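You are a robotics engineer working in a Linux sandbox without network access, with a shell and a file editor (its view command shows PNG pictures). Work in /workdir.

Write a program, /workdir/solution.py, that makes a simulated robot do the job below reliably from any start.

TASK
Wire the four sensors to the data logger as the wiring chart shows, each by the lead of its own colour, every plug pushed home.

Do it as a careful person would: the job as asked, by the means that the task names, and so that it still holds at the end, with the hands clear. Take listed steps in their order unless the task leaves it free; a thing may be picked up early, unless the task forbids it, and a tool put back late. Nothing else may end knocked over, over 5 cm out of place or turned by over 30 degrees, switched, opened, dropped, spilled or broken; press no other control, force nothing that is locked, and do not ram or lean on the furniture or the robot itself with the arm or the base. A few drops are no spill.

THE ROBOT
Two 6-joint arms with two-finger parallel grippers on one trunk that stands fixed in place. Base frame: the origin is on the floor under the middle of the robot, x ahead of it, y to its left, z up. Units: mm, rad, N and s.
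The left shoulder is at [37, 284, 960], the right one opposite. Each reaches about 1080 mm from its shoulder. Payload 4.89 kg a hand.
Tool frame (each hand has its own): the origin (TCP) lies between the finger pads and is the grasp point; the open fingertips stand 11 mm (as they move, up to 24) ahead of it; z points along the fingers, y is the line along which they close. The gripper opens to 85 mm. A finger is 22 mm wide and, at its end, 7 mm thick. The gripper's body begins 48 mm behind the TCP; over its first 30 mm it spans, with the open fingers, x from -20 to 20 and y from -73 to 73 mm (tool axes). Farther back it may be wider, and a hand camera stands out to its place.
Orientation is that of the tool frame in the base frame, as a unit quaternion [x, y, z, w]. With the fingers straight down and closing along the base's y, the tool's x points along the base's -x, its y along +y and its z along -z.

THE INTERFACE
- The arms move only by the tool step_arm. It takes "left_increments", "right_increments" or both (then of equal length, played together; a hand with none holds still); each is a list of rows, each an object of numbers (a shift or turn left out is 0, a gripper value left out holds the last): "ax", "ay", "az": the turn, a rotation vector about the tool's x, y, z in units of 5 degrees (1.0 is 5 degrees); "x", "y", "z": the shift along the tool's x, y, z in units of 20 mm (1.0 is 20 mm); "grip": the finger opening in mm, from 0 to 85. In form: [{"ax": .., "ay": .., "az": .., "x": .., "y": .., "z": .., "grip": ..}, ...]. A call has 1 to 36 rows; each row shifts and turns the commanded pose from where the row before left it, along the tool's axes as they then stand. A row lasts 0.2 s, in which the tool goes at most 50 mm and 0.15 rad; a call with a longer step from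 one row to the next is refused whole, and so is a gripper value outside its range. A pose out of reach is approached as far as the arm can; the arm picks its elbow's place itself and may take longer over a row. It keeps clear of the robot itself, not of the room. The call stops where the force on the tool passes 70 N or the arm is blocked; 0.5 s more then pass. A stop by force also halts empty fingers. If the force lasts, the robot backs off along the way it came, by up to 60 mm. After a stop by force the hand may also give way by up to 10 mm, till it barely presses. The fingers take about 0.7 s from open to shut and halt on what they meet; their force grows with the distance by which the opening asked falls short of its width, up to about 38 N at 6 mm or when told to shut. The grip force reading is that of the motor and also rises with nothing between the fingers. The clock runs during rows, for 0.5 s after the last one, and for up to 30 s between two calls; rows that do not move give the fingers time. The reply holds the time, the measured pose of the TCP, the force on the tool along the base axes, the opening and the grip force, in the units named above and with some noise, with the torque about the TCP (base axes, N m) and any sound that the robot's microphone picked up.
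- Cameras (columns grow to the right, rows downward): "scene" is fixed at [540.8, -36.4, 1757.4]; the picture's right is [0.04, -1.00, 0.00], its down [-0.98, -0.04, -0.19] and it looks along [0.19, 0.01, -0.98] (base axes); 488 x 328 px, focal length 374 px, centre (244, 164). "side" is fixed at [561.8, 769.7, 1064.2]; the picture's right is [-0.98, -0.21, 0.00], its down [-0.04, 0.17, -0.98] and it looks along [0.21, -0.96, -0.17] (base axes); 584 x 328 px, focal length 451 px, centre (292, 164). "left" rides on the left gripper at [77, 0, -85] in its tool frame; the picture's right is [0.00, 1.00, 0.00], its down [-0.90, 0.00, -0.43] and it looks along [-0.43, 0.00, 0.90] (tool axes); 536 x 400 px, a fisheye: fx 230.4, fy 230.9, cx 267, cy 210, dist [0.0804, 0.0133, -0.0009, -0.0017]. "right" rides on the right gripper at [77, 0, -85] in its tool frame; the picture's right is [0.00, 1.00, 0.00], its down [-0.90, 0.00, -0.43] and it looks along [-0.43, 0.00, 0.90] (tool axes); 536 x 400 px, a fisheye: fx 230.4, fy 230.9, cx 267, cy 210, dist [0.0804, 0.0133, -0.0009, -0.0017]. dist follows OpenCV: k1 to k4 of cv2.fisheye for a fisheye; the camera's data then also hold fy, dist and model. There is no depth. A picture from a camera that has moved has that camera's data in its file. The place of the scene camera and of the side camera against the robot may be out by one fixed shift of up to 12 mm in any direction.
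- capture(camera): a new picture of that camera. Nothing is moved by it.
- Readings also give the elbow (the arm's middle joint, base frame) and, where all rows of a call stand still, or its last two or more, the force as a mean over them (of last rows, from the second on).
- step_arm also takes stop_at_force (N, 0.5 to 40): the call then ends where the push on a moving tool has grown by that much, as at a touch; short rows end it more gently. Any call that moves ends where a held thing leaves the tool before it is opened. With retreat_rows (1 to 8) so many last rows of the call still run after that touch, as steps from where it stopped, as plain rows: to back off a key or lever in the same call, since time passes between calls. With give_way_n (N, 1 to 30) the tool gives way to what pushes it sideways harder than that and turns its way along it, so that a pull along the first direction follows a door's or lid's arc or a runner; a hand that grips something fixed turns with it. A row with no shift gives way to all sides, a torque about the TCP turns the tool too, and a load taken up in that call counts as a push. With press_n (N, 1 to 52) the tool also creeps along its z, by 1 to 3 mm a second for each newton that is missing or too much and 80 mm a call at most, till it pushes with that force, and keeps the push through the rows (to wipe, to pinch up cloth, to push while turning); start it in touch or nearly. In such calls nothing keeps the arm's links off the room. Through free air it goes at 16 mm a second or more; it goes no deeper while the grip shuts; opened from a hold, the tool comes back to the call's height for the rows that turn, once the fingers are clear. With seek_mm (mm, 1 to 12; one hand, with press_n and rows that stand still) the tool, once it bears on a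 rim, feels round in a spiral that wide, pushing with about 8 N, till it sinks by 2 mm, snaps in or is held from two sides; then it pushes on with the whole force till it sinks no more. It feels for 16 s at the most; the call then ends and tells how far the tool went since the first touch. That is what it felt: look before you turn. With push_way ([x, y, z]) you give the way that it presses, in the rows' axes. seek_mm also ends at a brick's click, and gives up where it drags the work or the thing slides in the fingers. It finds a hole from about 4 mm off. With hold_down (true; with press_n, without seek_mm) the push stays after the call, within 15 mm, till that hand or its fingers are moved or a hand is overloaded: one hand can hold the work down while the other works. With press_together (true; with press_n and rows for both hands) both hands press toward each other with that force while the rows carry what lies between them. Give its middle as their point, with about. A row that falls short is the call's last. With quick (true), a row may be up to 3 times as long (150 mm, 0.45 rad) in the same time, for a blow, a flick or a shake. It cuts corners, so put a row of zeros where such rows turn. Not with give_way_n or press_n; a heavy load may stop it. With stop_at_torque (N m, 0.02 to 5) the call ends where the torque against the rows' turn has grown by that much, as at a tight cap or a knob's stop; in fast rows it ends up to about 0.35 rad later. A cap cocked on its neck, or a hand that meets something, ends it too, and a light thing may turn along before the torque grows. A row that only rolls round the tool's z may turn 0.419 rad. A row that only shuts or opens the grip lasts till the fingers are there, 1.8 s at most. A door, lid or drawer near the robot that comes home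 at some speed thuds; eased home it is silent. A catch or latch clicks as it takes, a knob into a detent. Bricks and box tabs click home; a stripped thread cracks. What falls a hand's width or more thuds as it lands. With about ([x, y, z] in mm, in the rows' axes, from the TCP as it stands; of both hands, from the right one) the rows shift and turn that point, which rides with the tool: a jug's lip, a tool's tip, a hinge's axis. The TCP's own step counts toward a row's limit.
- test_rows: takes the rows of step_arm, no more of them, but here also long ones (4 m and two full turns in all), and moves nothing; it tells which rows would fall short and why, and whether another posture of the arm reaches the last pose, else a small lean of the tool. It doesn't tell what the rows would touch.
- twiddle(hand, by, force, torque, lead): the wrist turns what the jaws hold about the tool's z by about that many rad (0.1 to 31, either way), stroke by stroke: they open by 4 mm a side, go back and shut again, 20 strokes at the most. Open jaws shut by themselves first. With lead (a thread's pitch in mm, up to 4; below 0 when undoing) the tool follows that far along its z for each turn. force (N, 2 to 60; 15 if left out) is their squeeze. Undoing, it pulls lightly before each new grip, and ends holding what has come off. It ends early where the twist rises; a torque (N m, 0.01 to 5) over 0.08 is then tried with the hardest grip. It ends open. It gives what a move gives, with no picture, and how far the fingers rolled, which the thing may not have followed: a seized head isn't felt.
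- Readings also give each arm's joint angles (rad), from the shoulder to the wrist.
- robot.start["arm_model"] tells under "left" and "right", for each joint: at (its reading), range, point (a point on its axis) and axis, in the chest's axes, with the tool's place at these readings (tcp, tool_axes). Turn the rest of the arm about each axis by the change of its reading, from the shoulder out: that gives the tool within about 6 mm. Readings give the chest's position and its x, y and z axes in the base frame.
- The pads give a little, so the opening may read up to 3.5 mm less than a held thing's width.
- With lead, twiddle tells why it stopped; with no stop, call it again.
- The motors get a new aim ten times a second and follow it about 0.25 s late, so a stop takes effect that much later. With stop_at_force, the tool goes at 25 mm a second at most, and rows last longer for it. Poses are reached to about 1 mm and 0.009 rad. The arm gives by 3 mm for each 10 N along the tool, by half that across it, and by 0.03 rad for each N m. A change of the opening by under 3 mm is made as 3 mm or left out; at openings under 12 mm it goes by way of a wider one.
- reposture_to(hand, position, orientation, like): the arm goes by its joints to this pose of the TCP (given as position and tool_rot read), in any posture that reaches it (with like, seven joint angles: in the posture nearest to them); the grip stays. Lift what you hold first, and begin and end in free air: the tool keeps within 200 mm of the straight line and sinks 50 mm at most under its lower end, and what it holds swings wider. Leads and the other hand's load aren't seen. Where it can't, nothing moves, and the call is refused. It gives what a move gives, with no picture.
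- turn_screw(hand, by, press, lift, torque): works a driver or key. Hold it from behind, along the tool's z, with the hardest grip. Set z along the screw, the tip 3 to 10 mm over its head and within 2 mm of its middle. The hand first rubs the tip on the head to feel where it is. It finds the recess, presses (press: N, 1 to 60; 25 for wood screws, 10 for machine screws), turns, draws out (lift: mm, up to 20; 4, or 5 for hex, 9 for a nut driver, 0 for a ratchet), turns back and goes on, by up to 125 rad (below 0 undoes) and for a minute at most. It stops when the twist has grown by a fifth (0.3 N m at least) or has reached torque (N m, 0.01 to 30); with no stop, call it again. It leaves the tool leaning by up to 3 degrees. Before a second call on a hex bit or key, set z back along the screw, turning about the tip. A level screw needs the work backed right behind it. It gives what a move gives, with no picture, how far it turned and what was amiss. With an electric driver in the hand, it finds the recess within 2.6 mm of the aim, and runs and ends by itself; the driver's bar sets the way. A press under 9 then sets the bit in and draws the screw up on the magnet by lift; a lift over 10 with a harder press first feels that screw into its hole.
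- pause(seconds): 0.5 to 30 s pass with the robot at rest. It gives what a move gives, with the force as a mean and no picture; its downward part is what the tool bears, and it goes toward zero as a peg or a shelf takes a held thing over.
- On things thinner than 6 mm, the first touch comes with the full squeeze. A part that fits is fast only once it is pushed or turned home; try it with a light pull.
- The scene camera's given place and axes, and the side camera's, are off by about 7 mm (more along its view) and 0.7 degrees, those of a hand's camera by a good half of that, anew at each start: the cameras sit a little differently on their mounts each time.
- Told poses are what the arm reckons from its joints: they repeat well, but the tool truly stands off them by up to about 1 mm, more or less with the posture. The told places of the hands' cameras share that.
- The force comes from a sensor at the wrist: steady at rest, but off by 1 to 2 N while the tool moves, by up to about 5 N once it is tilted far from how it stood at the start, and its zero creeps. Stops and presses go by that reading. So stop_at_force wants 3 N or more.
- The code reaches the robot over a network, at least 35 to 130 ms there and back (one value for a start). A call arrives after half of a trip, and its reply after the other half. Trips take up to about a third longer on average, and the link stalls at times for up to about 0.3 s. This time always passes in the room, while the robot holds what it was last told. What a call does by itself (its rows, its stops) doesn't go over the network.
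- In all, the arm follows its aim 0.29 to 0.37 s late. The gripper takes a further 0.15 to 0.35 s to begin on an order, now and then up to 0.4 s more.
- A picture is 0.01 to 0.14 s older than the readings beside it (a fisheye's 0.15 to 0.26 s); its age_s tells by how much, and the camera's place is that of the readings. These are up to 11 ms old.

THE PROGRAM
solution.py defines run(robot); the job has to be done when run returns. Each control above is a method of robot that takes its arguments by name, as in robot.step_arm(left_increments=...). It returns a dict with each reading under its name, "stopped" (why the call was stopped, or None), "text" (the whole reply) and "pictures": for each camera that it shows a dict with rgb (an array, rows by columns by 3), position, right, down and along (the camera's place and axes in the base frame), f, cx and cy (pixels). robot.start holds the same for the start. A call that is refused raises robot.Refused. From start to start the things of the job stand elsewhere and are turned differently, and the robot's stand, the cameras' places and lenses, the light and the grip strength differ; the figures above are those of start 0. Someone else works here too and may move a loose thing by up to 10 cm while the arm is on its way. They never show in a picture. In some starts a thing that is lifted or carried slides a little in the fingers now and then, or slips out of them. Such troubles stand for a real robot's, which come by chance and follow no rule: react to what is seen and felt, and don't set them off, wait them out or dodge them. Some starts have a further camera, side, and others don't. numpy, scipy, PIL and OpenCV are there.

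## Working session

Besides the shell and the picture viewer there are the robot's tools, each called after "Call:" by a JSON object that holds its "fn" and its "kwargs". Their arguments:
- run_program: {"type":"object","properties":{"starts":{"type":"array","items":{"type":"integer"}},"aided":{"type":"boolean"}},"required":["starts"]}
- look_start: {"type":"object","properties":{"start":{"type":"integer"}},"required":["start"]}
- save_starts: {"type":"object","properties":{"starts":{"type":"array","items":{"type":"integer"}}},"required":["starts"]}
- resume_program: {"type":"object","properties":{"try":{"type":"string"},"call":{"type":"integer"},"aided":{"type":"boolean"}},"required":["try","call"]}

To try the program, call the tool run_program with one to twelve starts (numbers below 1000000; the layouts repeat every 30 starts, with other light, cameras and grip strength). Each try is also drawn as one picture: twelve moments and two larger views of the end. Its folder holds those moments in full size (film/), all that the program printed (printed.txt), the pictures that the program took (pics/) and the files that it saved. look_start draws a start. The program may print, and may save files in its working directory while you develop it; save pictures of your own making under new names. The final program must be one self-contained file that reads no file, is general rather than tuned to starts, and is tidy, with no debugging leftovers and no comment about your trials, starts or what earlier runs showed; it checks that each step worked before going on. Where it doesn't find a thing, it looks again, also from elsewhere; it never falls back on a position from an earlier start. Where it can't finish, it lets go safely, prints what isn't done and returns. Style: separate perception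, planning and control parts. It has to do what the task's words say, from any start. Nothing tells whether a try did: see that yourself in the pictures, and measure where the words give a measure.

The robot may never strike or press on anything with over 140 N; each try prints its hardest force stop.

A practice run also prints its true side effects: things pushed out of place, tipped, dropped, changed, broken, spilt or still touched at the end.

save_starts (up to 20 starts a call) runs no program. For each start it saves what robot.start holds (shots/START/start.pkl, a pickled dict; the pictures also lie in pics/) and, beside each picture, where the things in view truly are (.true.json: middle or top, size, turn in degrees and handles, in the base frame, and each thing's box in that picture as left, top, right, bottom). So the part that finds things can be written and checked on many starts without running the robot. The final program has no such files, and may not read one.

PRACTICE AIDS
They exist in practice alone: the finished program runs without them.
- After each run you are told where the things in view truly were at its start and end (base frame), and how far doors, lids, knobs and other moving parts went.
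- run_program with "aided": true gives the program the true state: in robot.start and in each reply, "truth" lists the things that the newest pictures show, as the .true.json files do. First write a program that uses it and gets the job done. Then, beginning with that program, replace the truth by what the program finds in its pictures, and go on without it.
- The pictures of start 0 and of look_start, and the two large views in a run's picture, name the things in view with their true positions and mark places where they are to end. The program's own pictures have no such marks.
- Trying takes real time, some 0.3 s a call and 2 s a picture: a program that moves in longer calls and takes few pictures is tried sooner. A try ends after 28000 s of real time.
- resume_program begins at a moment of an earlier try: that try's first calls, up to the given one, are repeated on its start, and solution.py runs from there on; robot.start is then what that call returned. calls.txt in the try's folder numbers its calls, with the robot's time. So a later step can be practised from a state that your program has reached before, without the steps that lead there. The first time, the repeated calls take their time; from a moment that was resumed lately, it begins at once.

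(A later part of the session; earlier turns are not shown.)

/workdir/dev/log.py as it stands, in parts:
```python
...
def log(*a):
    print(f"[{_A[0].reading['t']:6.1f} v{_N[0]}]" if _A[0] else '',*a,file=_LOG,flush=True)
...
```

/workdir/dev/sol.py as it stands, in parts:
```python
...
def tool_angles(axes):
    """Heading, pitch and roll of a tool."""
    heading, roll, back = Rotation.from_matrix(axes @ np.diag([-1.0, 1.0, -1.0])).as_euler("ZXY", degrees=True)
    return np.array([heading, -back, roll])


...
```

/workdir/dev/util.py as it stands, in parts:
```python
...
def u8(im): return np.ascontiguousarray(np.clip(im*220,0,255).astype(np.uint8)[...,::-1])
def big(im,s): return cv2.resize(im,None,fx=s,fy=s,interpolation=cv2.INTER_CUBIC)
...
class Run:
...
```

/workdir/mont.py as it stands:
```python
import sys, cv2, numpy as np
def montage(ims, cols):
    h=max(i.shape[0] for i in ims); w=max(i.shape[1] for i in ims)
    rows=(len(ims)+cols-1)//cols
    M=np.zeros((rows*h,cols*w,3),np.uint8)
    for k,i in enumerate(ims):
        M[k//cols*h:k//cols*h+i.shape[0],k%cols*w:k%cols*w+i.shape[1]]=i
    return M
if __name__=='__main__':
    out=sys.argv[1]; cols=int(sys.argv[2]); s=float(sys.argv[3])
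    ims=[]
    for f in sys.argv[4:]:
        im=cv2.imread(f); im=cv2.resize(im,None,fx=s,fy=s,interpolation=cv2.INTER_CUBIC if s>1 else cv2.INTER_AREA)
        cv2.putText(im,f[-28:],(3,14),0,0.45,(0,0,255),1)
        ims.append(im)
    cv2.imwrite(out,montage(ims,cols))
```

```bash
cd /workdir; cat src/75_inspect.py src/80_worker.py src/90_job.py
```

```text
# =============================================================================
# Control: getting to know the equipment
# =============================================================================

# Views are (place of the lens in the bench frame, heading, pitch, roll) for the left hand; the right mirrors them.
SOCKET_VIEWS = (((-195, 40, 120), 0, 45, 0), ((-155, 60, 150), 0, 14, 0), ((-165, 0, 105), 35, 40, 0),
                ((-175, 130, 120), 0, 35, -25), ((-180, 200, 85), 0, 47, 0), ((-160, 250, 105), -38, 38, 0))
CHART_VIEWS = (((-110, 10, 175), 0, 72, 0), ((-60, 60, 215), -8, 66, 0), ((-60, -30, 215), 8, 66, 0))
FIRST_LOOKS = ((620.0, 150.0, 960.0), (660.0, 190.0, 1000.0), (580.0, 120.0, 990.0))


class Trouble(Exception):
    """A step did not work out."""


def other_hand(hand):
    return HANDS[1 - HANDS.index(hand)]


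def view_pose(frame, hand, view, shift=(0.0, 0.0, 0.0)):
    lens, heading, pitch, roll = view
    side = SIDE[hand]
    return lens_pose(frame, np.add(lens, shift) * (1, side, 1), side * heading, pitch, side * roll)


def parked(frame, hand):
    return Pose(np.array([520.0, SIDE[hand] * 380.0, frame.position[2] + 280.0]), tool_axes(0.0, 20.0))


def must(stopped):
    if stopped:
        raise Trouble(f"a move was stopped ({stopped})")


def find_equipment(arms):
    """The bench frame and the sensors' places along it, to about a centimetre."""
    for x, y, z in FIRST_LOOKS:
        must(arms.follow({hand: [Pose(np.array([x, SIDE[hand] * y, z]), tool_axes(0.0, 30.0))] for hand in HANDS}))
        views = [arms.look(hand) for hand in HANDS]
        height = find_bench_height(views)
        row = height and find_sensor_row(views, height)
        if row:
            return row
    raise Trouble("the sensors were not found")


def look_in_turn(arms, frame, views, shift=(0.0, 0.0, 0.0)):
    """Each hand takes these views while the other keeps out of the way."""
    taken = []
    for hand in HANDS:
        must(arms.go(other_hand(hand), parked(frame, other_hand(hand))))
        for view in views:
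            must(arms.go(hand, view_pose(frame, hand, view, shift)))
            taken.append((hand, arms.look(hand)))
    return taken


def measure_sockets(arms, frame, places):
    """The rig with all its sockets; this also calibrates the hand cameras."""
    taken = []
    for shift in ((0.0, 0.0, 0.0), (-15.0, 20.0, 10.0), (-10.0, -20.0, 20.0)):
        taken += look_in_turn(arms, frame, SOCKET_VIEWS, shift)
        channels = next((found for _, view in taken if (found := find_channels(view, frame)) is not None), None)
        if channels is None:
            continue
        depth, _, height = frame.to_local(channels.mean(axis=0))
        sockets = dict(enumerate(channels, 1))
        sockets.update({colour: frame.to_base([depth, place, height]) for colour, place in places.items()})
        for within in (14.0, 8.0, 4.0):
            sightings = [Sighting(hand, view, name, view.project(ring)) for hand, view in taken for name in sockets
                         if (ring := find_ring(view, frame, sockets[name], within)) is not None]
            heading, sockets, mounts, misfit = calibrate(sightings, frame, sockets)
            for hand, view in taken:
                view.camera = view.corrected(mounts[hand])
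        if misfit < 0.35 and all(sum(s.socket == name for s in sightings) >= 2 for name in sockets):
            arms.mounts = mounts
            middle = np.mean([sockets[channel] for channel in range(1, CHANNELS + 1)], axis=0)
            return Rig(bench_frame(middle - SOCKET_HEIGHT * UP, heading), sockets, {})
    raise Trouble("the sockets were not found")


def read_wiring(arms, frame):
    """The channel of each colour, read from the chart until the readings leave no doubt."""
    evidence = np.zeros((len(COLOURS), CHANNELS))
    for view in CHART_VIEWS:
        for _, picture in look_in_turn(arms, frame, [view]):
            fits = read_chart(picture, frame)
            if fits is not None and fits.max(axis=1).min() > 0.8:
                evidence -= np.log(1.0 - fits ** 2)
        channels, ranked = evidence.argmax(axis=1) + 1, np.sort(evidence, axis=1)
        if (ranked[:, -1] - ranked[:, -2]).min() > 1.0 and len(set(channels)) == len(COLOURS):
            return dict(zip(COLOURS, map(int, channels)))
    raise Trouble("the wiring chart could not be read")


# =============================================================================
# Control: handling the plugs
# =============================================================================

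BENCH_VIEWS = (((-215, 115, 220), 0, 14, 0), ((-135, 215, 200), -50, 15, 0))
TRAVEL_OPENING, CAGE_OPENING, CROSSING_HEIGHT = 38.0, 16.0, 105.0
TOUCH_FORCE, SNAG_FORCE, PUSH_FORCES = 4.0, 8.0, (22.0, 36.0, 50.0)


class Worker:
    """Carries out actions with one hand while the other is parked."""

    def __init__(self, arms, rig):
        self.arms, self.rig = arms, rig
        self.bench = rig.frame.position[2]

    def look(self, hand):
        """A picture in which the sensors are marked, since they have the colours of their leads."""
        view = self.arms.look(hand)
        for colour in COLOURS:
            corners = self.rig.frame.to_base(box_corners(*zip(*self.rig.sensor_box(colour))))
            view.backdrop[colour] = outline_mask(view, [corners], 1)
        return view

    def travel(self, hand, goal, step=35.0, **options):
        opening = max(self.arms.opening(hand), options.get("grip", 0.0))
        route = plan_route(self.rig, hand, self.arms.pose(hand), goal, opening, CROSSING_HEIGHT)
        must(self.arms.go(hand, *route, step=step, **options))

    def look_over(self, views):
        """Pictures of the bench by both hands; the hand that is nearer the middle moves first."""
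        for hand in sorted(HANDS, key=lambda hand: SIDE[hand] * self.rig.frame.to_local(self.arms.pose(hand).position)[1]):
            self.travel(hand, view_pose(self.rig.frame, hand, views[0]), grip=TRAVEL_OPENING)
        pictures = [self.look(hand) for hand in HANDS]
        for view in views[1:]:
            must(self.arms.follow({hand: [view_pose(self.rig.frame, hand, view)] for hand in HANDS}))
            pictures += [self.look(hand) for hand in HANDS]
        return pictures

    def perform(self, action):
        hand = action.grasp.hand
        self.travel(other_hand(hand), parked(self.rig.frame, other_hand(hand)))
        try:
            {"wire": self.wire, "move": self.move, "slide": self.slide}[action.kind](hand, action)
        finally:
            self.withdraw(hand)

    def withdraw(self, hand):
        """Let go, and draw the fingers back if they are down among the plugs."""
        if self.arms.opening(hand) < RELEASE_OPENING - 4.0:
            self.arms.grip(hand, RELEASE_OPENING)
        pose = self.arms.pose(hand)
        if pose.position[2] < self.bench + 80.0:
            self.arms.go(hand, backed_off(pose, HOVER), step=15.0)

    def touch_down(self, hand, pose):
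        """Lower the hand until it touches; tells how far above the pose that was."""
        if not self.arms.go(hand, pose.shifted(5.0 * UP), step=5.0, settle=1, stop_at_force=TOUCH_FORCE):
            self.arms.go(hand, pose.shifted(-5.0 * UP), step=1.2, settle=0, stop_at_force=TOUCH_FORCE)
        touched = self.arms.pose(hand)
        self.arms.go(hand, touched.shifted(0.9 * UP), settle=1)
        return touched.position[2] - pose.position[2]

    def close_in(self, hand, plug, grasp):
        """Look at the plug from close by and set the open fingers round it.

        Returns the plug as it lies now and how far above the bench the fingers came to rest.
        """
        self.travel(hand, backed_off(grasp.pose(plug, self.bench), HOVER), grip=grasp.opening)
        seen, mismatch = fit_plug([self.look(hand)], plug, spread=(5.0, 5.0, 0.1, 12.0, 0.3))
        if mismatch > 0.35 or np.linalg.norm(seen.middle - plug.middle) > 7.0:
            raise Trouble("the plug is not where it was")
        pose = grasp.pose(seen, self.bench)
        self.arms.go(hand, backed_off(pose, 25.0), step=12.0, settle=1)
        return seen, self.touch_down(hand, pose)

    def pick(self, hand, plug, grasp, firmly):
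        """Take a plug; returns it as it lay and as it sits in the hand. To be firm, the pads must hold it alone."""
        plug, raised = self.close_in(hand, plug, grasp)
        if raised > (2.6 if firmly else 7.0):
            raise Trouble("the fingers came down on something")
        felt = replace(plug, middle=plug.middle + min(raised, 1.5) * UP)
        width = self.arms.grip(hand, 0.0)
        if not (10.5 < width < 15.0 if firmly else width > 1.0):
            raise Trouble("the fingers did not close on the plug")
        return plug, grasp.holds(felt, self.arms.pose(hand))

    def carry(self, hand, goal):
        """Bring the held plug to a pose of the hand, stopping if its cord catches."""
        width = self.arms.opening(hand)
        self.travel(hand, goal, step=20.0, stop_at_force=SNAG_FORCE)
        if self.arms.opening(hand) < 0.5 * width:
            raise Trouble("the plug slipped out")

    def lay_down(self, hand, held, spot):
        pose = holding_pose(held, spot)
        self.carry(hand, pose.shifted(20.0 * UP))
        self.touch_down(hand, pose)

    def see_in_hand(self, hand, held):
        """The plug as it now sits in the hand."""
        pose = self.arms.pose(hand)
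        seen, mismatch = fit_plug([self.look(hand)], held.in_base(pose), spread=(3.0, 0.3, 0.15, 1.0, 0.6))
        seen = seen.in_local(pose)
        if mismatch > 0.25 or np.linalg.norm(seen.middle - held.middle) > 3.0:
            raise Trouble("the plug has slid in the fingers")
        return seen

    def insertion_pose(self, hand, held, name):
        found = plan_insertion(self.rig, hand, held, name)
        if found is None:
            raise Trouble("the socket can't be reached with this hold")
        return found[1]

    def push_home(self, hand, pose):
        """Push the plug in until it clicks, harder if need be; `pose` is where the hand should then be."""
        inward = self.rig.inward
        self.arms.sounds.clear()
        self.arms.go(hand, pose.shifted(1.0 * inward), step=2.0, settle=0, stop_at_force=5.0)
        for force in PUSH_FORCES:
            now = self.arms.pose(hand)
            seek = {"seek_mm": 4.0} if (pose.position - now.position) @ inward > 5.0 else {}
            self.arms.step({hand: [{}] * 5}, press_n=force, push_way=list(inward @ now.axes), **seek)
            if self.arms.heard("snap"):
                return
        self.arms.go(hand, self.arms.pose(hand).shifted(-25.0 * inward), step=5.0)
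        raise Trouble("the plug did not click home")

    def wire(self, hand, action):
        name, inward = action.target, self.rig.inward
        plug, held = self.pick(hand, action.plug, action.grasp, firmly=True)
        try:
            self.carry(hand, self.insertion_pose(hand, held, name).shifted(READY_RISE * UP - READY_GAP * inward))
            pose = self.insertion_pose(hand, self.see_in_hand(hand, held), name)
            before = pose.shifted((COLLAR_FRONT - PIN_TIP - 6.0) * inward)
            must(self.arms.go(hand, before.shifted(-10.0 * inward), before, step=5.0, stop_at_force=SNAG_FORCE))
            self.arms.place_exactly(hand, before)
            self.push_home(hand, pose)
        except Trouble:
            if self.arms.opening(hand) > 5.0:
                self.lay_down(hand, held, plug)
            raise
        self.rig.filled[name] = plug.colour

    def move(self, hand, action):
        plug, held = self.pick(hand, action.plug, action.grasp, firmly=False)
        try:
            self.lay_down(hand, held, action.target)
        except Trouble:
            if self.arms.opening(hand) > 1.0:
                self.lay_down(hand, held, plug)
            raise

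    def slide(self, hand, action):
        plug, _ = self.close_in(hand, action.plug, action.grasp)
        self.arms.grip(hand, CAGE_OPENING)
        self.arms.go(hand, self.arms.pose(hand).shifted(-6.0 * UP), step=1.2, settle=0, stop_at_force=TOUCH_FORCE)
        start = self.arms.pose(hand).shifted(0.7 * UP)
        self.arms.go(hand, start, start.shifted(action.target.middle - action.plug.middle), step=5.0,
                     stop_at_force=SNAG_FORCE)
        self.arms.go(hand, self.arms.pose(hand).shifted(3.0 * UP), grip=30.0, settle=4)


# =============================================================================
# The job
# =============================================================================

MOST_ACTIONS = 45


def survey(worker):
    """Look over the bench; sockets whose plug has gone count as open again."""
    rig, frame = worker.rig, worker.rig.frame
    views = worker.look_over(BENCH_VIEWS)
    bench = Grid.around(frame.to_base([-150.0, 0.0, 0.0]), -frame.axes[:, 0], -frame.axes[:, 1], 320, 860, 1.0)
    plugs = [settled(plug, frame) for plug in find_plugs(views, frame, bench)]
    for name, colour in list(rig.filled.items()):
        if plug_gap(views, colour, rig.sockets[name], rig.inward) is None:
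            del rig.filled[name]
    return Scene(plugs, find_all_cords(views, rig, plugs))


def find_all_cords(views, rig, plugs):
    frame = rig.frame
    region = Grid.around(frame.to_base([-132.0, 0.0, 0.0]), -frame.axes[:, 0], -frame.axes[:, 1], 260, 800, 2.0)
    seated = [rig.plug_in(name, colour) for name, colour in rig.filled.items()]
    return find_cords(views, region, plugs + seated)


def settled(plug, frame):
    """The plug laid flat on the bench, unless it clearly rests on something."""
    height = frame.to_local(plug.middle)[2] - PLUG_RADIUS
    if height > 2.0:
        return plug
    return Plug(plug.colour, plug.middle - height * UP, level(heading_of(plug.axis)))


def wire_all(worker, wiring):
    rig, random = worker.rig, np.random.default_rng(0)
    failures = dict.fromkeys(COLOURS, 0)
    for _ in range(MOST_ACTIONS):
        scene = survey(worker)
        open_sockets = {colour: names for colour in COLOURS
                        if (names := [name for name in (wiring[colour], colour) if name not in rig.filled])}
        if not open_sockets:
            return
        doubt = 0.3 * max(failures.values())
        planner = Planner(rig, scene, lambda: doubt * random.random())
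        actions = (planner.plan(colour, open_sockets[colour], may_wire=failures[colour] % 3 != 2)
                   for colour in planner.next_lead(open_sockets))
        action = next(filter(None, actions), None)
        if action is None:
            raise Trouble("no way was found to take the remaining plugs")
        try:
            worker.perform(action)
            failures[action.plug.colour] = 0
        except Trouble as trouble:
            failures[action.plug.colour] += 1
            print(f"{action.plug.colour} lead: {trouble}; looking again")


def run(robot):
    arms = Arms(robot)
    frame, places = find_equipment(arms)
    rig = measure_sockets(arms, frame, places)
    wiring = read_wiring(arms, rig.frame)
    worker = Worker(arms, rig)
    wire_all(worker, wiring)
    print("filled", rig.filled)
```

```bash
cd /workdir; cat dev/log.py dev/util.py build.py; head -c 5000 runs/008_start120/log.txt
```

```text
# ---- development logging (not part of the final program)
import pickle, time, inspect, sys
np.set_printoptions(precision=1,suppress=True,linewidth=200)
_N=[0]; _A=[None]; _LOG=open('log.txt','w')
def log(*a):
    print(f"[{_A[0].reading['t']:6.1f} v{_N[0]}]" if _A[0] else '',*a,file=_LOG,flush=True)
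def _look(self,hand):
    _A[0]=self
    reply=self.robot.capture(camera=hand)
    pic=dict(reply["pictures"][hand]); rgb=pic.pop('rgb')
    _N[0]+=1
    tag=[f.function for f in inspect.stack()[1:5] if not f.function.startswith('<') and f.function!='look'][0]
    pickle.dump(dict(pic=pic,png=cv2.imencode('.png',rgb)[1],hand=hand,pos=self.pose(hand).position,axes=self.pose(hand).axes,opening=self.opening(hand),mount=self.mounts[hand],truth=reply.get('truth'),t=self.reading['t']),open(f'v{_N[0]:03d}_{hand[0]}_{tag}.pkl','wb'))
    self.truth=reply.get('truth')
    for l in reply['text'].splitlines():
        if l.startswith('heard'): log('   capture',l)
    return View(reply["pictures"][hand], self.pose(hand), self.opening(hand), self.mounts[hand])
Arms.look=_look
_step=Arms.step; _C=[0]
def _step2(self,rows,**o):
    _A[0]=self; r=_step(self,rows,**o); _C[0]+=1
    extra=[l for l in self.reading['text'].splitlines() if not l.startswith(('left_','right_','chest','t:'))]
    who=[f.function for f in inspect.stack()[1:6] if f.function not in('follow','go','_step2','w')][:2]
    if (r or extra or 'press_n' in o) and not (who[0]=='touch_down' and 'heard' not in str(extra)):
        h=list(rows)[0]
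        log('    step',who,{k:v for k,v in o.items() if k!='push_way'},self.pose(h).position,tool_angles(self.pose(h).axes),'F',self.reading[h+'_ft_force'],'o',self.opening(h),' / '.join(extra)[:260])
    return r
Arms.step=_step2
def _pl(p): return f"{p.colour[0]}{_RIG[0].frame.to_local(p.middle)} h{heading_of(p.axis):.0f}"+(f" t{np.degrees(np.arcsin(p.axis[2])):.0f}" if abs(p.axis[2])>0.01 else '')
_RIG=[None]
def wrapf(owner,name,before=None,after=None):
    get=(lambda: owner[name]) if isinstance(owner,dict) else (lambda: getattr(owner,name))
    f=get()
    def w(*a,**k):
        if before: before(*a,**k)
        t=time.process_time()
        try: r=f(*a,**k)
        except Trouble as e:
            if name=='perform': log('  TROUBLE',e)
            raise
        if after: after(r,time.process_time()-t,*a,**k)
        return r
    if isinstance(owner,dict): owner[name]=w
    else: setattr(owner,name,w)
G=globals()
def _rig(r,t,arms,*a):
    _RIG[0]=r; pickle.dump((r.frame.position,r.frame.axes,r.sockets,arms.mounts),open('cal.pk','wb')); log('rig',r.frame.position,round(heading_of(r.inward),2))
wrapf(G,'measure_sockets',after=_rig)
wrapf(G,'read_wiring',after=lambda r,t,*a: log('wiring',r))
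def _sv(r,t,w,*a,**k):
    log(f'scene ({t:.0f}s) calls {_C[0]+_N[0]}',' '.join(map(_pl,r.plugs)),'filled',list(w.rig.filled))
    pickle.dump(dict(plugs=[(p.colour,p.middle,p.axis) for p in r.plugs],cords=r.cords,filled=dict(w.rig.filled)),open(f's{_N[0]:03d}.pk','wb'))
wrapf(G,'survey',after=_sv)
_GAPS=[]
wrapf(G,'plug_gap',after=lambda r,t,v,c,s,i: (r is None or not abs(r)<=1.0) and log('  gap',c,_RIG[0].frame.to_local(s)[1].round(),r))
wrapf(Worker,'perform',before=lambda s,a: log('ACTION',a.kind,_pl(a.plug),tuple(vars(a.grasp).values()),_pl(a.target) if isinstance(a.target,Plug) else a.target))
wrapf(Worker,'close_in',after=lambda r,t,s,h,p,g: log('  close_in shift',r[0].middle-p.middle,f'raised {r[1]:.1f}'))
wrapf(Worker,'pick',after=lambda r,t,s,h,*a,**k: log('  picked',s.arms.opening(h),r[1].middle,r[1].axis*57.3))
def _fit(r,t,views,g,**k):
    who=inspect.stack()[2].function
    if who=='see_in_hand':
        T=views[0].tool; tr=[T.to_local(x['centre']) for x in (_A[0].truth or []) if x['name']==g.colour+' plug']
        log('  in hand',g.in_local(T).middle,'->',r[0].in_local(T).middle,f'mis {r[1]:.2f}','truth',min(tr,key=np.linalg.norm) if tr else None)
    elif who=='close_in' and r[1]>0.2: log(f'  hover mis {r[1]:.2f}')
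wrapf(G,'fit_plug',after=_fit)
wrapf(Worker,'push_home',before=lambda s,h,p: log('  push to',p.position,tool_angles(p.axes)))
import sys,pickle,glob,os,json,time
sys.path.insert(0,'/workdir'); sys.path.insert(0,'/workdir/dev')
from sol import *
from mont import montage
np.set_printoptions(precision=2,suppress=True,linewidth=200)
def oldview(f,hand,mount=np.zeros(6)):
    d=pickle.load(open(f,'rb')); s=d['state']
    return View(d['pic'],Pose(np.array(s[hand+'_position']),Rotation.from_quat(s[hand+'_tool_rot']).as_matrix()),s[hand+'_opening'],mount)
def u8(im): return np.ascontiguousarray(np.clip(im*220,0,255).astype(np.uint8)[...,::-1])
def big(im,s): return cv2.resize(im,None,fx=s,fy=s,interpolation=cv2.INTER_CUBIC)
def tintimg(t):
    C=dict(red=(1,0,0),yellow=(1,1,0),green=(0,1,0),blue=(0.2,0.4,1))
    return sum(t[c][...,None]*np.array(C[c]) for c in C)
def getview(f,mount=None):
    d=pickle.load(open(f,'rb')); pic=dict(d['pic']); pic['rgb']=cv2.imdecode(d['png'],1)
    v=View(pic,Pose(d['pos'],d['axes']),d['opening'],d['mount'] if mount is None else mount); v.hand=d['hand']; v.truth=d['truth']; v.rgb=pic['rgb']; v.name=os.path.basename(f)[:-4]; v.t=d['t']
    return v
def views(run,pat='',**k): return [getview(f,**k) for f in sorted(glob.glob(f'{run}/v[0-9]*{pat}*.pkl'))]
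def calrun(r):
    p,a,sockets,mounts=pickle.load(open(r+'/cal.pk','rb'))
    fr=Pose(p,a); c=np.mean([sockets[k] for k in range(1,7)],axis=0); fr=Pose(np.array([c[0],c[1],c[2]-45.0]),a)
    vs=[getview(f,mounts['left' if '_l_' in f else 'right']) for f in sorted(glob.glob(f'{r}/v[0-9]*.pkl'))]
    rig=Rig(fr,sockets,{})
    for v in vs:
        for c in COLOURS: v.backdrop[c]=outline_mask(v,[fr.to_base(box_corners(*zip(*rig.sensor_box(c))))],1)
    return vs,fr,sockets,mounts
def truthplugs(*vs):
    out={}
    for v in vs:
        for t in v.truth or []:
            if 'plug' in t['name']: out[(t['name'].split()[0],tuple(t['centre']))]=t
    return [(k[0],np.array(k[1]),t) for k,t in out.items()]
def drawplug(v,p,im,s=1,col=(255,0,255)):
    aside = unit(np.cross(p.axis, v.camera.position - p.middle)); a=np.linspace(0,2*np.pi,30)
    ring=np.outer(np.cos(a),aside)+np.outer(np.sin(a),np.cross(p.axis,aside))
    for ends,rad in (((BODY_REAR,BODY_FRONT),(7,7)),((PLUG_REAR,BODY_REAR),RELIEF_RADII),((BODY_FRONT,COLLAR_FRONT),COLLAR_RADII),((15,25),(3,3))):
        q=v.project(np.vstack([p.at(e)+r*ring for e,r in zip(ends,rad)]))
        h=cv2.convexHull(((q+0.5)*s-0.5).astype(np.float32))
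        cv2.polylines(im,[np.int32(h*16)],True,col,1,cv2.LINE_AA,4)
def plugcrop(v,p,s=4,half=40):
    im=big(u8(v.image),s); drawplug(v,p,im,s); c=(v.project(p.middle)*s).astype(int); h=half*s
    im=cv2.copyMakeBorder(im,h,h,h,h,0); c=np.clip(c,0,np.array(im.shape[1::-1])-2*h)
    return im[c[1]:c[1]+2*h,c[0]:c[0]+2*h]
BGR=dict(red=(0,0,255),yellow=(0,220,255),green=(0,200,0),blue=(255,120,0))
def topmap(fr,view,plugs,cords,s=1.3,W=760):
    g=Grid.around(fr.to_base([-120,0,4]),-fr.axes[:,0],-fr.axes[:,1],300,W,1/s)
    P=g.points()
    if isinstance(view,list):
        d=np.array([np.linalg.norm(P-v.camera.position,axis=2)+1e4*(v.sample(v.clear,P)<0.9) for v in view]).argmin(axis=0)
        im=u8(np.choose(d[...,None],[v.sample(v.image,P) for v in view]))
    else: im=u8(view.sample(view.image,P))
    im2=np.full_like(im,60)
    if cords:
        allp=[(p,c) for c,pts in cords.items() for p in pts]; allp.sort(key=lambda x:x[0][2])
        for p,c in allp:
            r,k=g.index(p); h=(p[2]-fr.position[2])/50
            cv2.circle(im2,(int(k),int(r)),1,tuple(int(x*(1-h)+255*h) for x in BGR[c]),-1)
    for p in plugs:
        for I in (im,im2):
            a,b=[tuple(int(x) for x in g.index(p.at(t))[::-1]) for t in (-25,25)]
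            cv2.arrowedLine(I,a,b,(255,0,255),1,tipLength=0.2)
    return im,im2

class Run:
    def __init__(self,r):
        self.r=r if os.path.isdir(r) else sorted(glob.glob(f'/workdir/runs/*{r}'))[-1]
        p,a,self.so,self.mo=pickle.load(open(self.r+'/cal.pk','rb')); self.fr=Pose(p,a); self.rig=Rig(self.fr,self.so,{})
    def v(self,n):
        f=glob.glob(f'{self.r}/v{n:03d}_*')[0]; v=getview(f,self.mo['left' if '_l_' in os.path.basename(f) else 'right'])
        for c in COLOURS: v.backdrop[c]=outline_mask(v,[self.fr.to_base(box_corners(*zip(*self.rig.sensor_box(c))))],1)
        return v
    def scenes(self): return [int(os.path.basename(f)[1:4]) for f in sorted(glob.glob(self.r+'/s[0-9]*.pk'))]
    def scene(self,n):
        d=pickle.load(open(f'{self.r}/s{n:03d}.pk','rb')); return Scene([Plug(*p) for p in d['plugs']],d['cords']),Rig(self.fr,self.so,d['filled'])
    def views(self,n): return [self.v(k) for k in range(n-3,n+1)]
    def top(self,n,s=0.8,both=False):
        sc,rig=self.scene(n); a,b=topmap(self.fr,self.views(n)[:2],sc.plugs,sc.cords if both else None,s,660)
        cv2.putText(a,f'{self.r[-4:]} v{n}',(3,12),0,0.45,(255,255,255),1); return [a,b] if both else [a]
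import glob,sys
src=''.join(open(f).read() for f in sorted(glob.glob('/workdir/src/*.py')))
open('/workdir/dev/sol.py','w').write(src)
if len(sys.argv)>1:
    extra=''.join(open(f).read() for f in sys.argv[1:] if f!='-')
    open('/workdir/solution.py','w').write(src+extra)
[   2.3 v0]     step ['find_equipment', 'run'] {} [619.7 150.3 960.2] [ 0.2 30.  -0.3] F [0.1, 1.4, 0.6] o 85.1 left joints allow a turn about the tool's z of: [3.316, -2.793] / right joints allow a turn about the tool's z of: [2.793, -3.316]
[   5.7 v2]     step ['look_in_turn', 'measure_sockets'] {} [ 518.6 -379.6 1020.2] [-0.2 20.   0.3] F [-0.4, -1.3, -0.8] o 85.1 right joints allow a turn about the tool's z of: [3.142, -2.793]
[   8.0 v2]     step ['look_in_turn', 'measure_sockets'] {} [772.    4.9 854.6] [ 0.9 45.   0.4] F [-0.9, 1.3, 0.6] o 85.1 left joints allow a turn about the tool's z of: [3.316, -2.618]
[  10.2 v3]     step ['look_in_turn', 'measure_sockets'] {} [792.6  24.5 827.1] [ 1.  13.9 -0.1] F [-0.4, 0.6, 0.4] o 85.1 left joints allow a turn about the tool's z of: [3.316, -2.618]
[  13.2 v4]     step ['look_in_turn', 'measure_sockets'] {} [779.5  29.5 830.8] [35.6 40.   0. ] F [0.0, 1.2, 0.0] o 85.1 left joints allow a turn about the tool's z of: [4.014, -1.92]
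[  16.2 v5]     step ['look_in_turn', 'measure_sockets'] {} [787.6  83.1 838.2] [  1.1  35.2 -25.3] F [-1.0, 0.4, 1.5] o 85.1 left joints allow a turn about the tool's z of: [3.491, -2.618]
[  18.4 v6]     step ['look_in_turn', 'measure_sockets'] {} [783.8 164.8 824. ] [ 1.  46.9 -0. ] F [-0.6, 0.9, 0.8] o 85.1 left joints allow a turn about the tool's z of: [3.142, -2.793]
[  21.0 v7]     step ['look_in_turn', 'measure_sockets'] {} [779.4 144.6 826.5] [-37.2  38.   -0.1] F [-0.4, 0.9, 1.3] o 85.1 left joints allow a turn about the tool's z of: [2.443, -3.491]
[  24.4 v8]     step ['look_in_turn', 'measure_sockets'] {} [ 519.5  378.3 1021.9] [-0.1 20.2  0.2] F [0.0, 0.8, 0.8] o 85.1 left joints allow a turn about the tool's z of: [2.793, -3.142]
[  27.7 v8]     step ['look_in_turn', 'measure_sockets'] {} [773.8 -77.2 854.5] [ 0.7 44.8  0.1] F [-1.8, -3.8, -1.5] o 85.1 right joints allow a turn about the tool's z of: [2.793, -3.142]
[  29.9 v9]     step ['look_in_turn', 'measure_sockets'] {} [794.4 -95.3 827.5] [ 0.8 14.2 -0.2] F [0.7, -1.1, -0.6] o 85.1 right joints allow a turn about the tool's z of: [2.793, -3.316]
[  32.9 v10]     step ['look_in_turn', 'measure_sockets'] {} [ 781.9 -101.1  830.7] [-34.   39.8   0.1] F [-0.9, -3.9, -1.4] o 85.1 right joints allow a turn about the tool's z of: [2.094, -3.84]
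[  35.9 v11]     step ['look_in_turn', 'measure_sockets'] {} [ 791.5 -154.9  838.3] [ 1.  35.  24.9] F [-2.7, -1.1, -0.3] o 85.1 right joints allow a turn about the tool's z of: [2.618, -3.316]
[  38.1 v12]     step ['look_in_turn', 'measure_sockets'] {} [ 790.5 -235.7  823.8] [ 1.1 47.2  0.2] F [-1.6, -3.2, -1.1] o 85.1 right joints allow a turn about the tool's z of: [2.967, -2.967]
[  40.7 v13]     step ['look_in_turn', 'measure_sockets'] {} [ 784.9 -216.9  826.6] [38.8 37.7 -0.2] F [-1.5, -1.4, -0.5] o 85.1 right joints allow a turn about the tool's z of: [3.665, -2.443]
[  40.7 v14] rig [849.9 -25.7 739.6] -0.05
[  46.7 v14]     step ['look_in_turn', 'read_wiring'] {} [ 519.9 -379.5 1018.6] [ 0.1 20.   0.1] F [0.1, -1.1, -0.5] o 85.1 right joints allow a turn about the tool's z of: [3.142, -2.793]
[  50.4 v14]     step ['look_in_turn', 'read_wiring'] {} [845.5 -15.  960.5] [ 0.3 71.9 -0.1] F [-0.9, 1.6, 0.8] o 85.1 left joints allow a turn about the tool's z of: [3.142, -2.793]
[  54.2 v15]     step ['look_in_turn', 'read_wiring'] {} [ 521.7  381.3 1020.9] [-0.4 20.   0.4] F [-0.4, 0.4, 0.2] o 85.1 left joints allow a turn about the tool's z of: [2.793, -3.316]
[  57.6 v15]     step ['look_in_turn', 'read_wiring'] {} [844.9 -37.  961.7] [-0.  72.   0.2] F [-3.8, -4.3, -2.1] o 85.1 right joints allow a turn about the tool's z of: [2.793, -3.142]
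[  61.5 v16]     step ['look_in_turn', 'read_wiring'] {} [ 519.6 -378.8 1020.4] [-0.1 20.   0. ] F [-0.4, -1.1, -1.0] o 85.1 right joints allow a turn about the tool's z of: [3.142, -2.793]
[  65.3 v16]     step ['look_in_turn', 'read_wiring'] {} [898.   19.6 991.6] [-7.7 65.9 -0.5] F [-1.1, 1.6, 1.2] o 85.1 left joints allow a turn about the tool's z of: [3.142, -2.967]
[  69.4 v17]     step ['look_in_turn', 'read_wiring'] {} [ 521.8  381.3 1019.6] [-0.4 20.3  0.4] F [0.0, 0.5, 0.5] o 85.1 left joints allow a turn about the tool's z of: [2.793, -3.316]
[  73.1 v17]     step ['look_in_turn', 'read_wiring'] {} [898.2 -71.3 987.9] [ 7.9 65.7 -0.2] F [-3.6, -5.1, -1.3] o 85.1 right joints allow a turn about the tool's z of: [2.967, -2.967]
[  73.1 v18] wiring {'red': 4, 'yellow': 1, 'green': 3, 'blue': 6}
[  76.9 v18]     step ['travel', 'look_over'] {} [ 730.  -140.2  895.6] [-0.2 14.1  0.1] F [0.0, -1.4, -0.4] o 38.0 right joints allow a turn about the tool's z of: [2.793, -3.142]
[  81.2 v18]     step ['travel', 'look_over'] {} [730.3  89.9 896.5] [ 0.2 13.8 -0.1] F [-0.4, 0.7, 0.1] o 38.0 left joints allow a turn about the tool's z of: [3.316, -2.618]
[  83.9 v20]     step ['look_over', 'survey'] {} [777.8 115.2 877.2] [-50.4  15.1  -0. ] F [-0.5, 0.2, 1.0] o 38.0 left joints allo
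```

```bash
cd /workdir; cat > dev/showlog.py <<'E'
import sys,re,glob
r=sorted(glob.glob(f'/workdir/runs/*{sys.argv[1]}'))[-1]
a=int(sys.argv[2]) if len(sys.argv)>2 else 0; b=int(sys.argv[3]) if len(sys.argv)>3 else 10**9
out=[]
for l in open(r+'/log.txt'):
    l=re.sub(r"( / )?(left|right) joints allow a turn about the tool's z of: \[[^\]]*\]","",l.rstrip()).rstrip()
    if ' step ' in l and re.search(r' o [\d.]+$',l) and 'press_n' not in l: continue
    out.append(re.sub(r' +',' ',l))
print(r,len(out)); print('\n'.join(out[a:b]))
E
python3 dev/showlog.py 008_start120 0 70
```

```text
/workdir/runs/008_start120 724
[ 40.7 v14] rig [849.9 -25.7 739.6] -0.05
[ 73.1 v18] wiring {'red': 4, 'yellow': 1, 'green': 3, 'blue': 6}
[ 83.9 v22] scene (5s) calls 48 b[-211.1 18.9 7. ] h-84 b[-169.4 23. 7. ] h-84 r[-134. -183.2 7. ] h83 g[ -95.9 -129.2 7. ] h95 r[-175.8 -178.1 7. ] h83 g[ -53.9 -126.5 7. ] h95 y[-80.9 20.2 7. ] h-72 y[-40.6 33.1 7. ] h-73 filled []
[ 83.9 v22] ACTION wire y[-40.6 33.1 7. ] h-73 ('left', 35.0, 0.0, 12.0, 25.0, 0.0) yellow
[ 95.8 v23] hover mis 0.31
[ 102.3 v23] close_in shift [ 0.1 1. -0. ] raised 0.9
[ 103.8 v23] picked 13.6 [ 0.3 0. 24.1] [-46.8 -0. 33. ]
[ 114.2 v24] in hand [ 0.3 0. 24.1] -> [ 0.3 0. 24.1] mis 1.00 truth [ 0.3 -0.1 24.2]
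[ 123.2 v24] step ['travel', 'carry'] {'stop_at_force': 8.0} [805.4 22.1 801. ] [-70.8 35.4 0.3] F [-3.5, 0.8, 2.2] o 13.1 / stops so far: 1, the hardest at 70 N / stopped in row 14 (left hand): the force on the tool passed its limit at 70 N (the readings are from after the stop); the commanded pose is now the measure
[ 124.7 v24] step ['grip', 'withdraw'] {} [804.7 21.4 800.9] [-70.5 35.5 0.7] F [-4.2, -0.7, 1.0] o 21.2 / stops so far: 1, the hardest at 70 N
[ 126.6 v24] step ['withdraw', 'perform'] {} [796.7 46. 837.6] [-70.7 35.4 0.3] F [-0.5, -0.6, 0.6] o 21.6 / stops so far: 1, the hardest at 70 N
[ 126.6 v24] TROUBLE a move was stopped (stopped in row 14 (left hand): the force on the tool passed its limit at 70 N (the readings are from after the stop); the commanded pose is now the measured one)
[ 130.7 v24] step ['travel', 'look_over'] {} [730.2 89.5 895.7] [-0.1 14.1 -0.2] F [0.0, -0.1, -0.4] o 38.4 / stops so far: 1, the hardest at 70 N
[ 134.2 v24] step ['travel', 'look_over'] {} [ 730. -140.9 895.2] [-0.3 14.2 0.2] F [-0.7, -1.7, -0.2] o 38.0 / stops so far: 1, the hardest at 70 N
[ 136.9 v26] step ['look_over', 'survey'] {} [776.9 115.4 876.9] [-49.8 14.6 0.3] F [-0.5, -0.1, 0.6] o 38.4 / stops so far: 1, the hardest at 70 N
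[ 136.9 v28] scene (5s) calls 68 b[-214.6 17.5 7. ] h-75 r[-175.7 -178.2 7. ] h83 r[-133.9 -183.4 7. ] h83 b[-172.9 24.4 7. ] h-71 g[ -95.9 -129.2 7. ] h95 y[-100.8 30.3 7. ] h-82 g[ -53.8 -126.7 7. ] h95 y[-40.5 30.9 7. ] h-81 filled []
[ 136.9 v28] ACTION wire y[-40.5 30.9 7. ] h-81 ('right', 30.0, 0.0, 24.0, 31.0, 0.0) yellow
[ 146.3 v28] step ['travel', 'perform'] {} [ 520.1 381.5 1018. ] [-0.1 20. -0.3] F [-0.2, -0.1, 0.0] o 38.4 / stops so far: 1, the hardest at 70 N
[ 151.8 v28] step ['travel', 'close_in'] {} [790.6 34.3 804.1] [-57. 30. 0.1] F [-0.4, -3.4, -0.9] o 30.8 / stops so far: 1, the hardest at 70 N
[ 151.8 v29] hover mis 0.23
[ 153.3 v29] step ['close_in', 'pick'] {} [794.3 26.1 786.5] [-55.8 30.1 0.1] F [-0.7, -3.3, -0.6] o 30.8 / stops so far: 1, the hardest at 70 N
[ 158.3 v29] close_in shift [-1.5 1.2 -0. ] raised 0.4
[ 159.8 v29] step ['grip', 'pick'] {} [801.8 16. 767.3] [-55.9 29.6 -0.1] F [-1.3, -2.6, 0.9] o 12.9 / stops so far: 1, the hardest at 70 N
[ 159.8 v29] picked 12.9 [ 0.1 0. 23.3] [-49.9 -0. 28.2]
[ 170.3 v29] step ['travel', 'carry'] {'stop_at_force': 8.0} [748.9 149.4 827.7] [ 0.1 29.7 -0.4] F [-1.0, -2.0, -0.7] o 12.4 / stops so far: 1, the hardest at 70 N
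[ 170.3 v30] in hand [ 0.1 -0. 23.3] -> [ 0.1 -0. 23.3] mis 1.00 truth [-2. -0.3 25. ]
[ 179.5 v30] step ['travel', 'carry'] {'stop_at_force': 8.0} [799.3 17.5 806.8] [-80.1 29.6 -0.1] F [-15.0, -4.3, 13.7] o 12.4 / stops so far: 1, the hardest at 70 N / stopped in row 15 (right hand): the force on the tool changed by as much as was asked; the commanded pose now lies on the row's line, as far along as the
[ 180.9 v30] step ['grip', 'withdraw'] {} [799.4 17.9 807.3] [-79.5 29.4 0.2] F [-8.1, -6.1, 0.8] o 22.1 / stops so far: 1, the hardest at 70 N
[ 183.0 v30] step ['withdraw', 'perform'] {} [794.6 37.9 846.4] [-79.9 29.3 -0.1] F [-0.3, -2.5, -1.8] o 22.3 / stops so far: 1, the hardest at 70 N
[ 183.0 v30] TROUBLE a move was stopped (stopped in row 15 (right hand): the force on the tool changed by as much as was asked; the commanded pose now lies on the row's line, as far along as the tool got)
[ 187.3 v30] step ['travel', 'look_over'] {} [ 730.8 -139.1 896.8] [-0.2 14. 0.1] F [-0.8, -1.0, -0.6] o 38.4 / stops so far: 1, the hardest at 70 N
[ 191.0 v30] step ['travel', 'look_over'] {} [729.8 88.9 895.5] [-0. 14.1 -0.1] F [-0.6, 0.3, 0.3] o 38.4 / stops so far: 1, the hardest at 70 N
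[ 193.7 v32] step ['look_over', 'survey'] {} [777.2 116.1 877.6] [-50.2 14.6 -0.2] F [0.1, -0.1, 0.9] o 38.4 / stops so far: 1, the hardest at 70 N
[ 193.7 v34] scene (4s) calls 88 b[-215.5 16.8 7. ] h-71 b[-173.4 25.3 7. ] h-67 r[-133.9 -183.3 7. ] h83 r[-175.7 -178. 7. ] h82 g[ -95.9 -129.1 7. ] h95 g[ -53.7 -126.4 7. ] h95 y[-113.7 29.1 7. ] h-89 y[-49.9 25.2 7. ] h-83 filled []
[ 193.7 v34] ACTION move y[-113.7 29.1 7. ] h-89 ('right', 20.0, 0.0, 0.0, 27.0, 0.0) y[-100. -30. 7.] h-60
[ 202.3 v34] step ['travel', 'perform'] {} [ 519. 379.7 1017.5] [-0.1 20.3 0. ] F [0.2, -0.1, 0.1] o 38.4 / stops so far: 1, the hardest at 70 N
[ 208.4 v34] step ['travel', 'close_in'] {} [736.2 27. 806.9] [-89.7 20.4 0. ] F [-0.2, -2.0, -0.5] o 27.6 / stops so far: 1, the hardest at 70 N
[ 208.4 v35] hover mis 0.21
[ 209.8 v35] step ['close_in', 'pick'] {} [735.6 20.8 788.8] [-89.1 20. 0.2] F [-0.8, -1.8, -0.6] o 27.6 / stops so far: 1, the hardest at 70 N
[ 214.6 v35] close_in shift [-0.3 0.8 -0. ] raised 0.8
[ 216.2 v35] step ['grip', 'pick'] {} [736.3 11.8 767. ] [-89.5 20.2 -0.2] F [0.2, -1.5, 0.6] o 13.6 / stops so far: 1, the hardest at 70 N
[ 216.2 v35] picked 13.6 [-0.2 -0. 21. ] [-53.8 0. 19.7]
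[ 225.3 v35] step ['travel', 'carry'] {'stop_at_force': 8.0} [745.7 -48.7 785.5] [-59.7 20.2 0. ] F [-0.3, -2.6, -0.2] o 13.6 / stops so far: 1, the hardest at 70 N
[ 231.4 v35] step ['grip', 'withdraw'] {} [746.9 -49.3 768. ] [-60.2 20.2 0.1] F [-1.1, -2.7, -0.5] o 22.1 / stops so far: 1, the hardest at 70 N
[ 233.3 v35] step ['withdraw', 'perform'] {} [738.5 -36. 809.9] [-60.2 20.2 0.1] F [-0.3, -2.5, -0.5] o 22.1 / stops so far: 1, the hardest at 70 N
[ 236.6 v35] step ['travel', 'look_over'] {} [ 730.3 -140.9 895.7] [ 0.2 14. -0.1] F [-1.1, -1.1, 0.1] o 38.0 / stops so far: 1, the hardest at 70 N
[ 240.3 v35] step ['travel', 'look_over'] {} [731.2 89.2 895.7] [ 0.1 14.1 0.1] F [-0.2, -0.4, 0.2] o 38.4 / stops so far: 1, the hardest at 70 N
[ 243.0 v37] step ['look_over', 'survey'] {} [776.5 115.3 877.2] [-50.1 14.9 -0.1] F [-0.7, -0.5, 0.7] o 38.4 / stops so far: 1, the hardest at 70 N
[ 243.0 v39] scene (6s) calls 109 b[-173.6 25.2 7. ] h-66 b[-215.7 16.6 7. ] h-71 g[ -96.2 -129.3 7. ] h95 r[-175.9 -178.2 7. ] h83 r[-134.1 -183.4 7. ] h83 g[ -54. -126.8 7. ] h95 y[-98.2 -30.8 7. ] h-61 y[-44.6 18.1 7. ] h-49 filled []
[ 243.0 v39] ACTION wire y[-44.6 18.1 7. ] h-49 ('left', 20.0, 0.0, 0.0, 27.0, 0.0) 1
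[ 253.1 v39] step ['travel', 'perform'] {} [ 520. -380.2 1019.2] [ 0.2 20.2 -0. ] F [-0.6, -2.0, 0.3] o 38.0 / stops so far: 1, the hardest at 70 N
[ 256.0 v39] step ['travel', 'close_in'] {} [790.4 9.7 807.5] [-49.6 19.9 -0. ] F [-0.3, -0.5, 0.8] o 26.5 / stops so far: 1, the hardest at 70 N
[ 257.4 v40] step ['close_in', 'pick'] {} [794.4 6.5 789.1] [-47.4 20. -0. ] F [-0.6, 0.0, 1.3] o 26.5 / stops so far: 1, the hardest at 70 N
[ 262.6 v40] close_in shift [-0. 1.3 -0. ] raised 0.9
[ 264.1 v40] step ['grip', 'pick'] {} [799.9 -0.4 767.3] [-47.9 20.1 -0. ] F [-0.3, -0.5, 1.2] o 13.1 / stops so far: 1, the hardest at 70 N
[ 264.1 v40] picked 13.1 [-0.7 0. 21.4] [-53.8 0. 19.6]
[ 271.9 v40] step ['travel', 'carry'] {'stop_at_force': 8.0} [751.8 59.2 829.4] [ 0.2 20.2 -0.3] F [-0.4, 0.0, 0.3] o 12.9 / stops so far: 1, the hardest at 70 N
[ 271.9 v41] in hand [-0.7 0. 21.4] -> [ 0.9 0.1 20.9] mis 0.20 truth [-0.7 -0.1 22. ]
[ 276.1 v41] step ['wire', 'perform'] {'stop_at_force': 8.0} [812.9 59.2 803.6] [-0.3 19.7 0.1] F [-1.0, -0.2, 0.3] o 12.9 / stops so far: 1, the hardest at 70 N
[ 277.2 v41] step ['place_exactly', 'wire'] {} [813.1 59.3 804.8] [ 0.1 19.7 0.1] F [-0.9, -0.4, 0.2] o 12.9 / stops so far: 1, the hardest at 70 N
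[ 277.2 v41] push to [828.8 59.3 804.5] [-0. 19.7 0. ]
[ 278.7 v41] step ['push_home', 'wire'] {'stop_at_force': 5.0} [817.6 59.8 805.2] [ 0.1 19.7 0.1] F [0.0, 0.2, 0.3] o 12.9 / stops so far: 1, the hardest at 70 N / stopped in row 5 (left hand): the force on the tool changed by as much as was asked; the commanded pose now lies on the row's line, as far along as the too
[ 282.9 v41] step ['push_home', 'wire'] {'press_n': 22.0, 'seek_mm': 4.0} [828. 59.6 806.6] [-0.1 15.5 0.5] F [-2.3, -0.2, 2.8] o 12.9 / the left tool went since the first touch: [8.2, 0.0, 1.4] / heard: snap / stops so far: 1, the hardest at 70 N / stopped in row 5 (left hand): it sank and bears again, or is held from two sides;
[ 284.4 v41] step ['grip', 'withdraw'] {} [827.9 59.6 806.5] [-0.1 15.5 0.5] F [-0.5, 0.1, 0.3] o 22.3 / stops so far: 1, the hardest at 70 N
[ 286.1 v41] step ['withdraw', 'perform'] {} [816.5 58.8 849.5] [-0.1 15.5 0.5] F [0.2, -0.3, 0.0] o 22.3 / stops so far: 1, the hardest at 70 N
[ 289.0 v41] step ['travel', 'look_over'] {} [730.9 89.7 896.1] [-0.1 13.8 0.1] F [-0.7, -0.3, 0.3] o 38.4 / stops so far: 1, the hardest at 70 N
[ 292.4 v41] step ['travel', 'look_over'] {} [ 729.7 -140.8 895.4] [-0.2 14.1 0.1] F [-0.5, -1.3, 0.3] o 38.0 / stops so far: 1, the hardest at 70 N
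[ 295.2 v43] step ['look_over', 'survey'] {} [776.5 116. 877.2] [-50.1 15. 0.2] F [-0.2, -0.3, 0.6] o 38.4 / stops so far: 1, the hardest at 70 N
[ 295.2 v45] scene (6s) calls 132 b[-212.3 16.4 7. ] h-49 r[-175.8 -178.2 7. ] h83 r[-134. -183.4 7. ] h83 b[-183.3 37.1 7. ] h-48 g[ -96. -129.3 7. ] h95 g[ -53.8 -126.6 7. ] h96 y[-115.9 -11.6 7. ] h-52 filled [1]
[ 295.2 v45] ACTION wire y[-115.9 -11.6 7. ] h-52 ('left', 20.0, 0.0, 0.0, 27.0, 0.0) yellow
```

```bash
cd /workdir; cat > /tmp/a.py <<'E'
import sys; sys.path.insert(0,'/workdir/dev')
from util import *
ims=[]
for r in ('008_start120','008_start132','008_start147'):
    R=Run(r)
    fs=sorted(glob.glob(R.r+'/v*see_in_hand*'))[:4]
    for f in fs:
        v=R.v(int(os.path.basename(f)[1:4]))
        im=big(u8(v.image)[130:290,187:347],2.2); cv2.putText(im,r[-3:]+' '+v.name[:6]+' p%.0f'%tool_angles(v.tool.axes)[1],(3,14),0,0.5,(255,0,255),1); ims.append(im)
cv2.imwrite('v/a.png',np.vstack([np.hstack(ims[i:i+4]) for i in (0,4,8)]))
E
python3 /tmp/a.py
```

```text
(no output)
```

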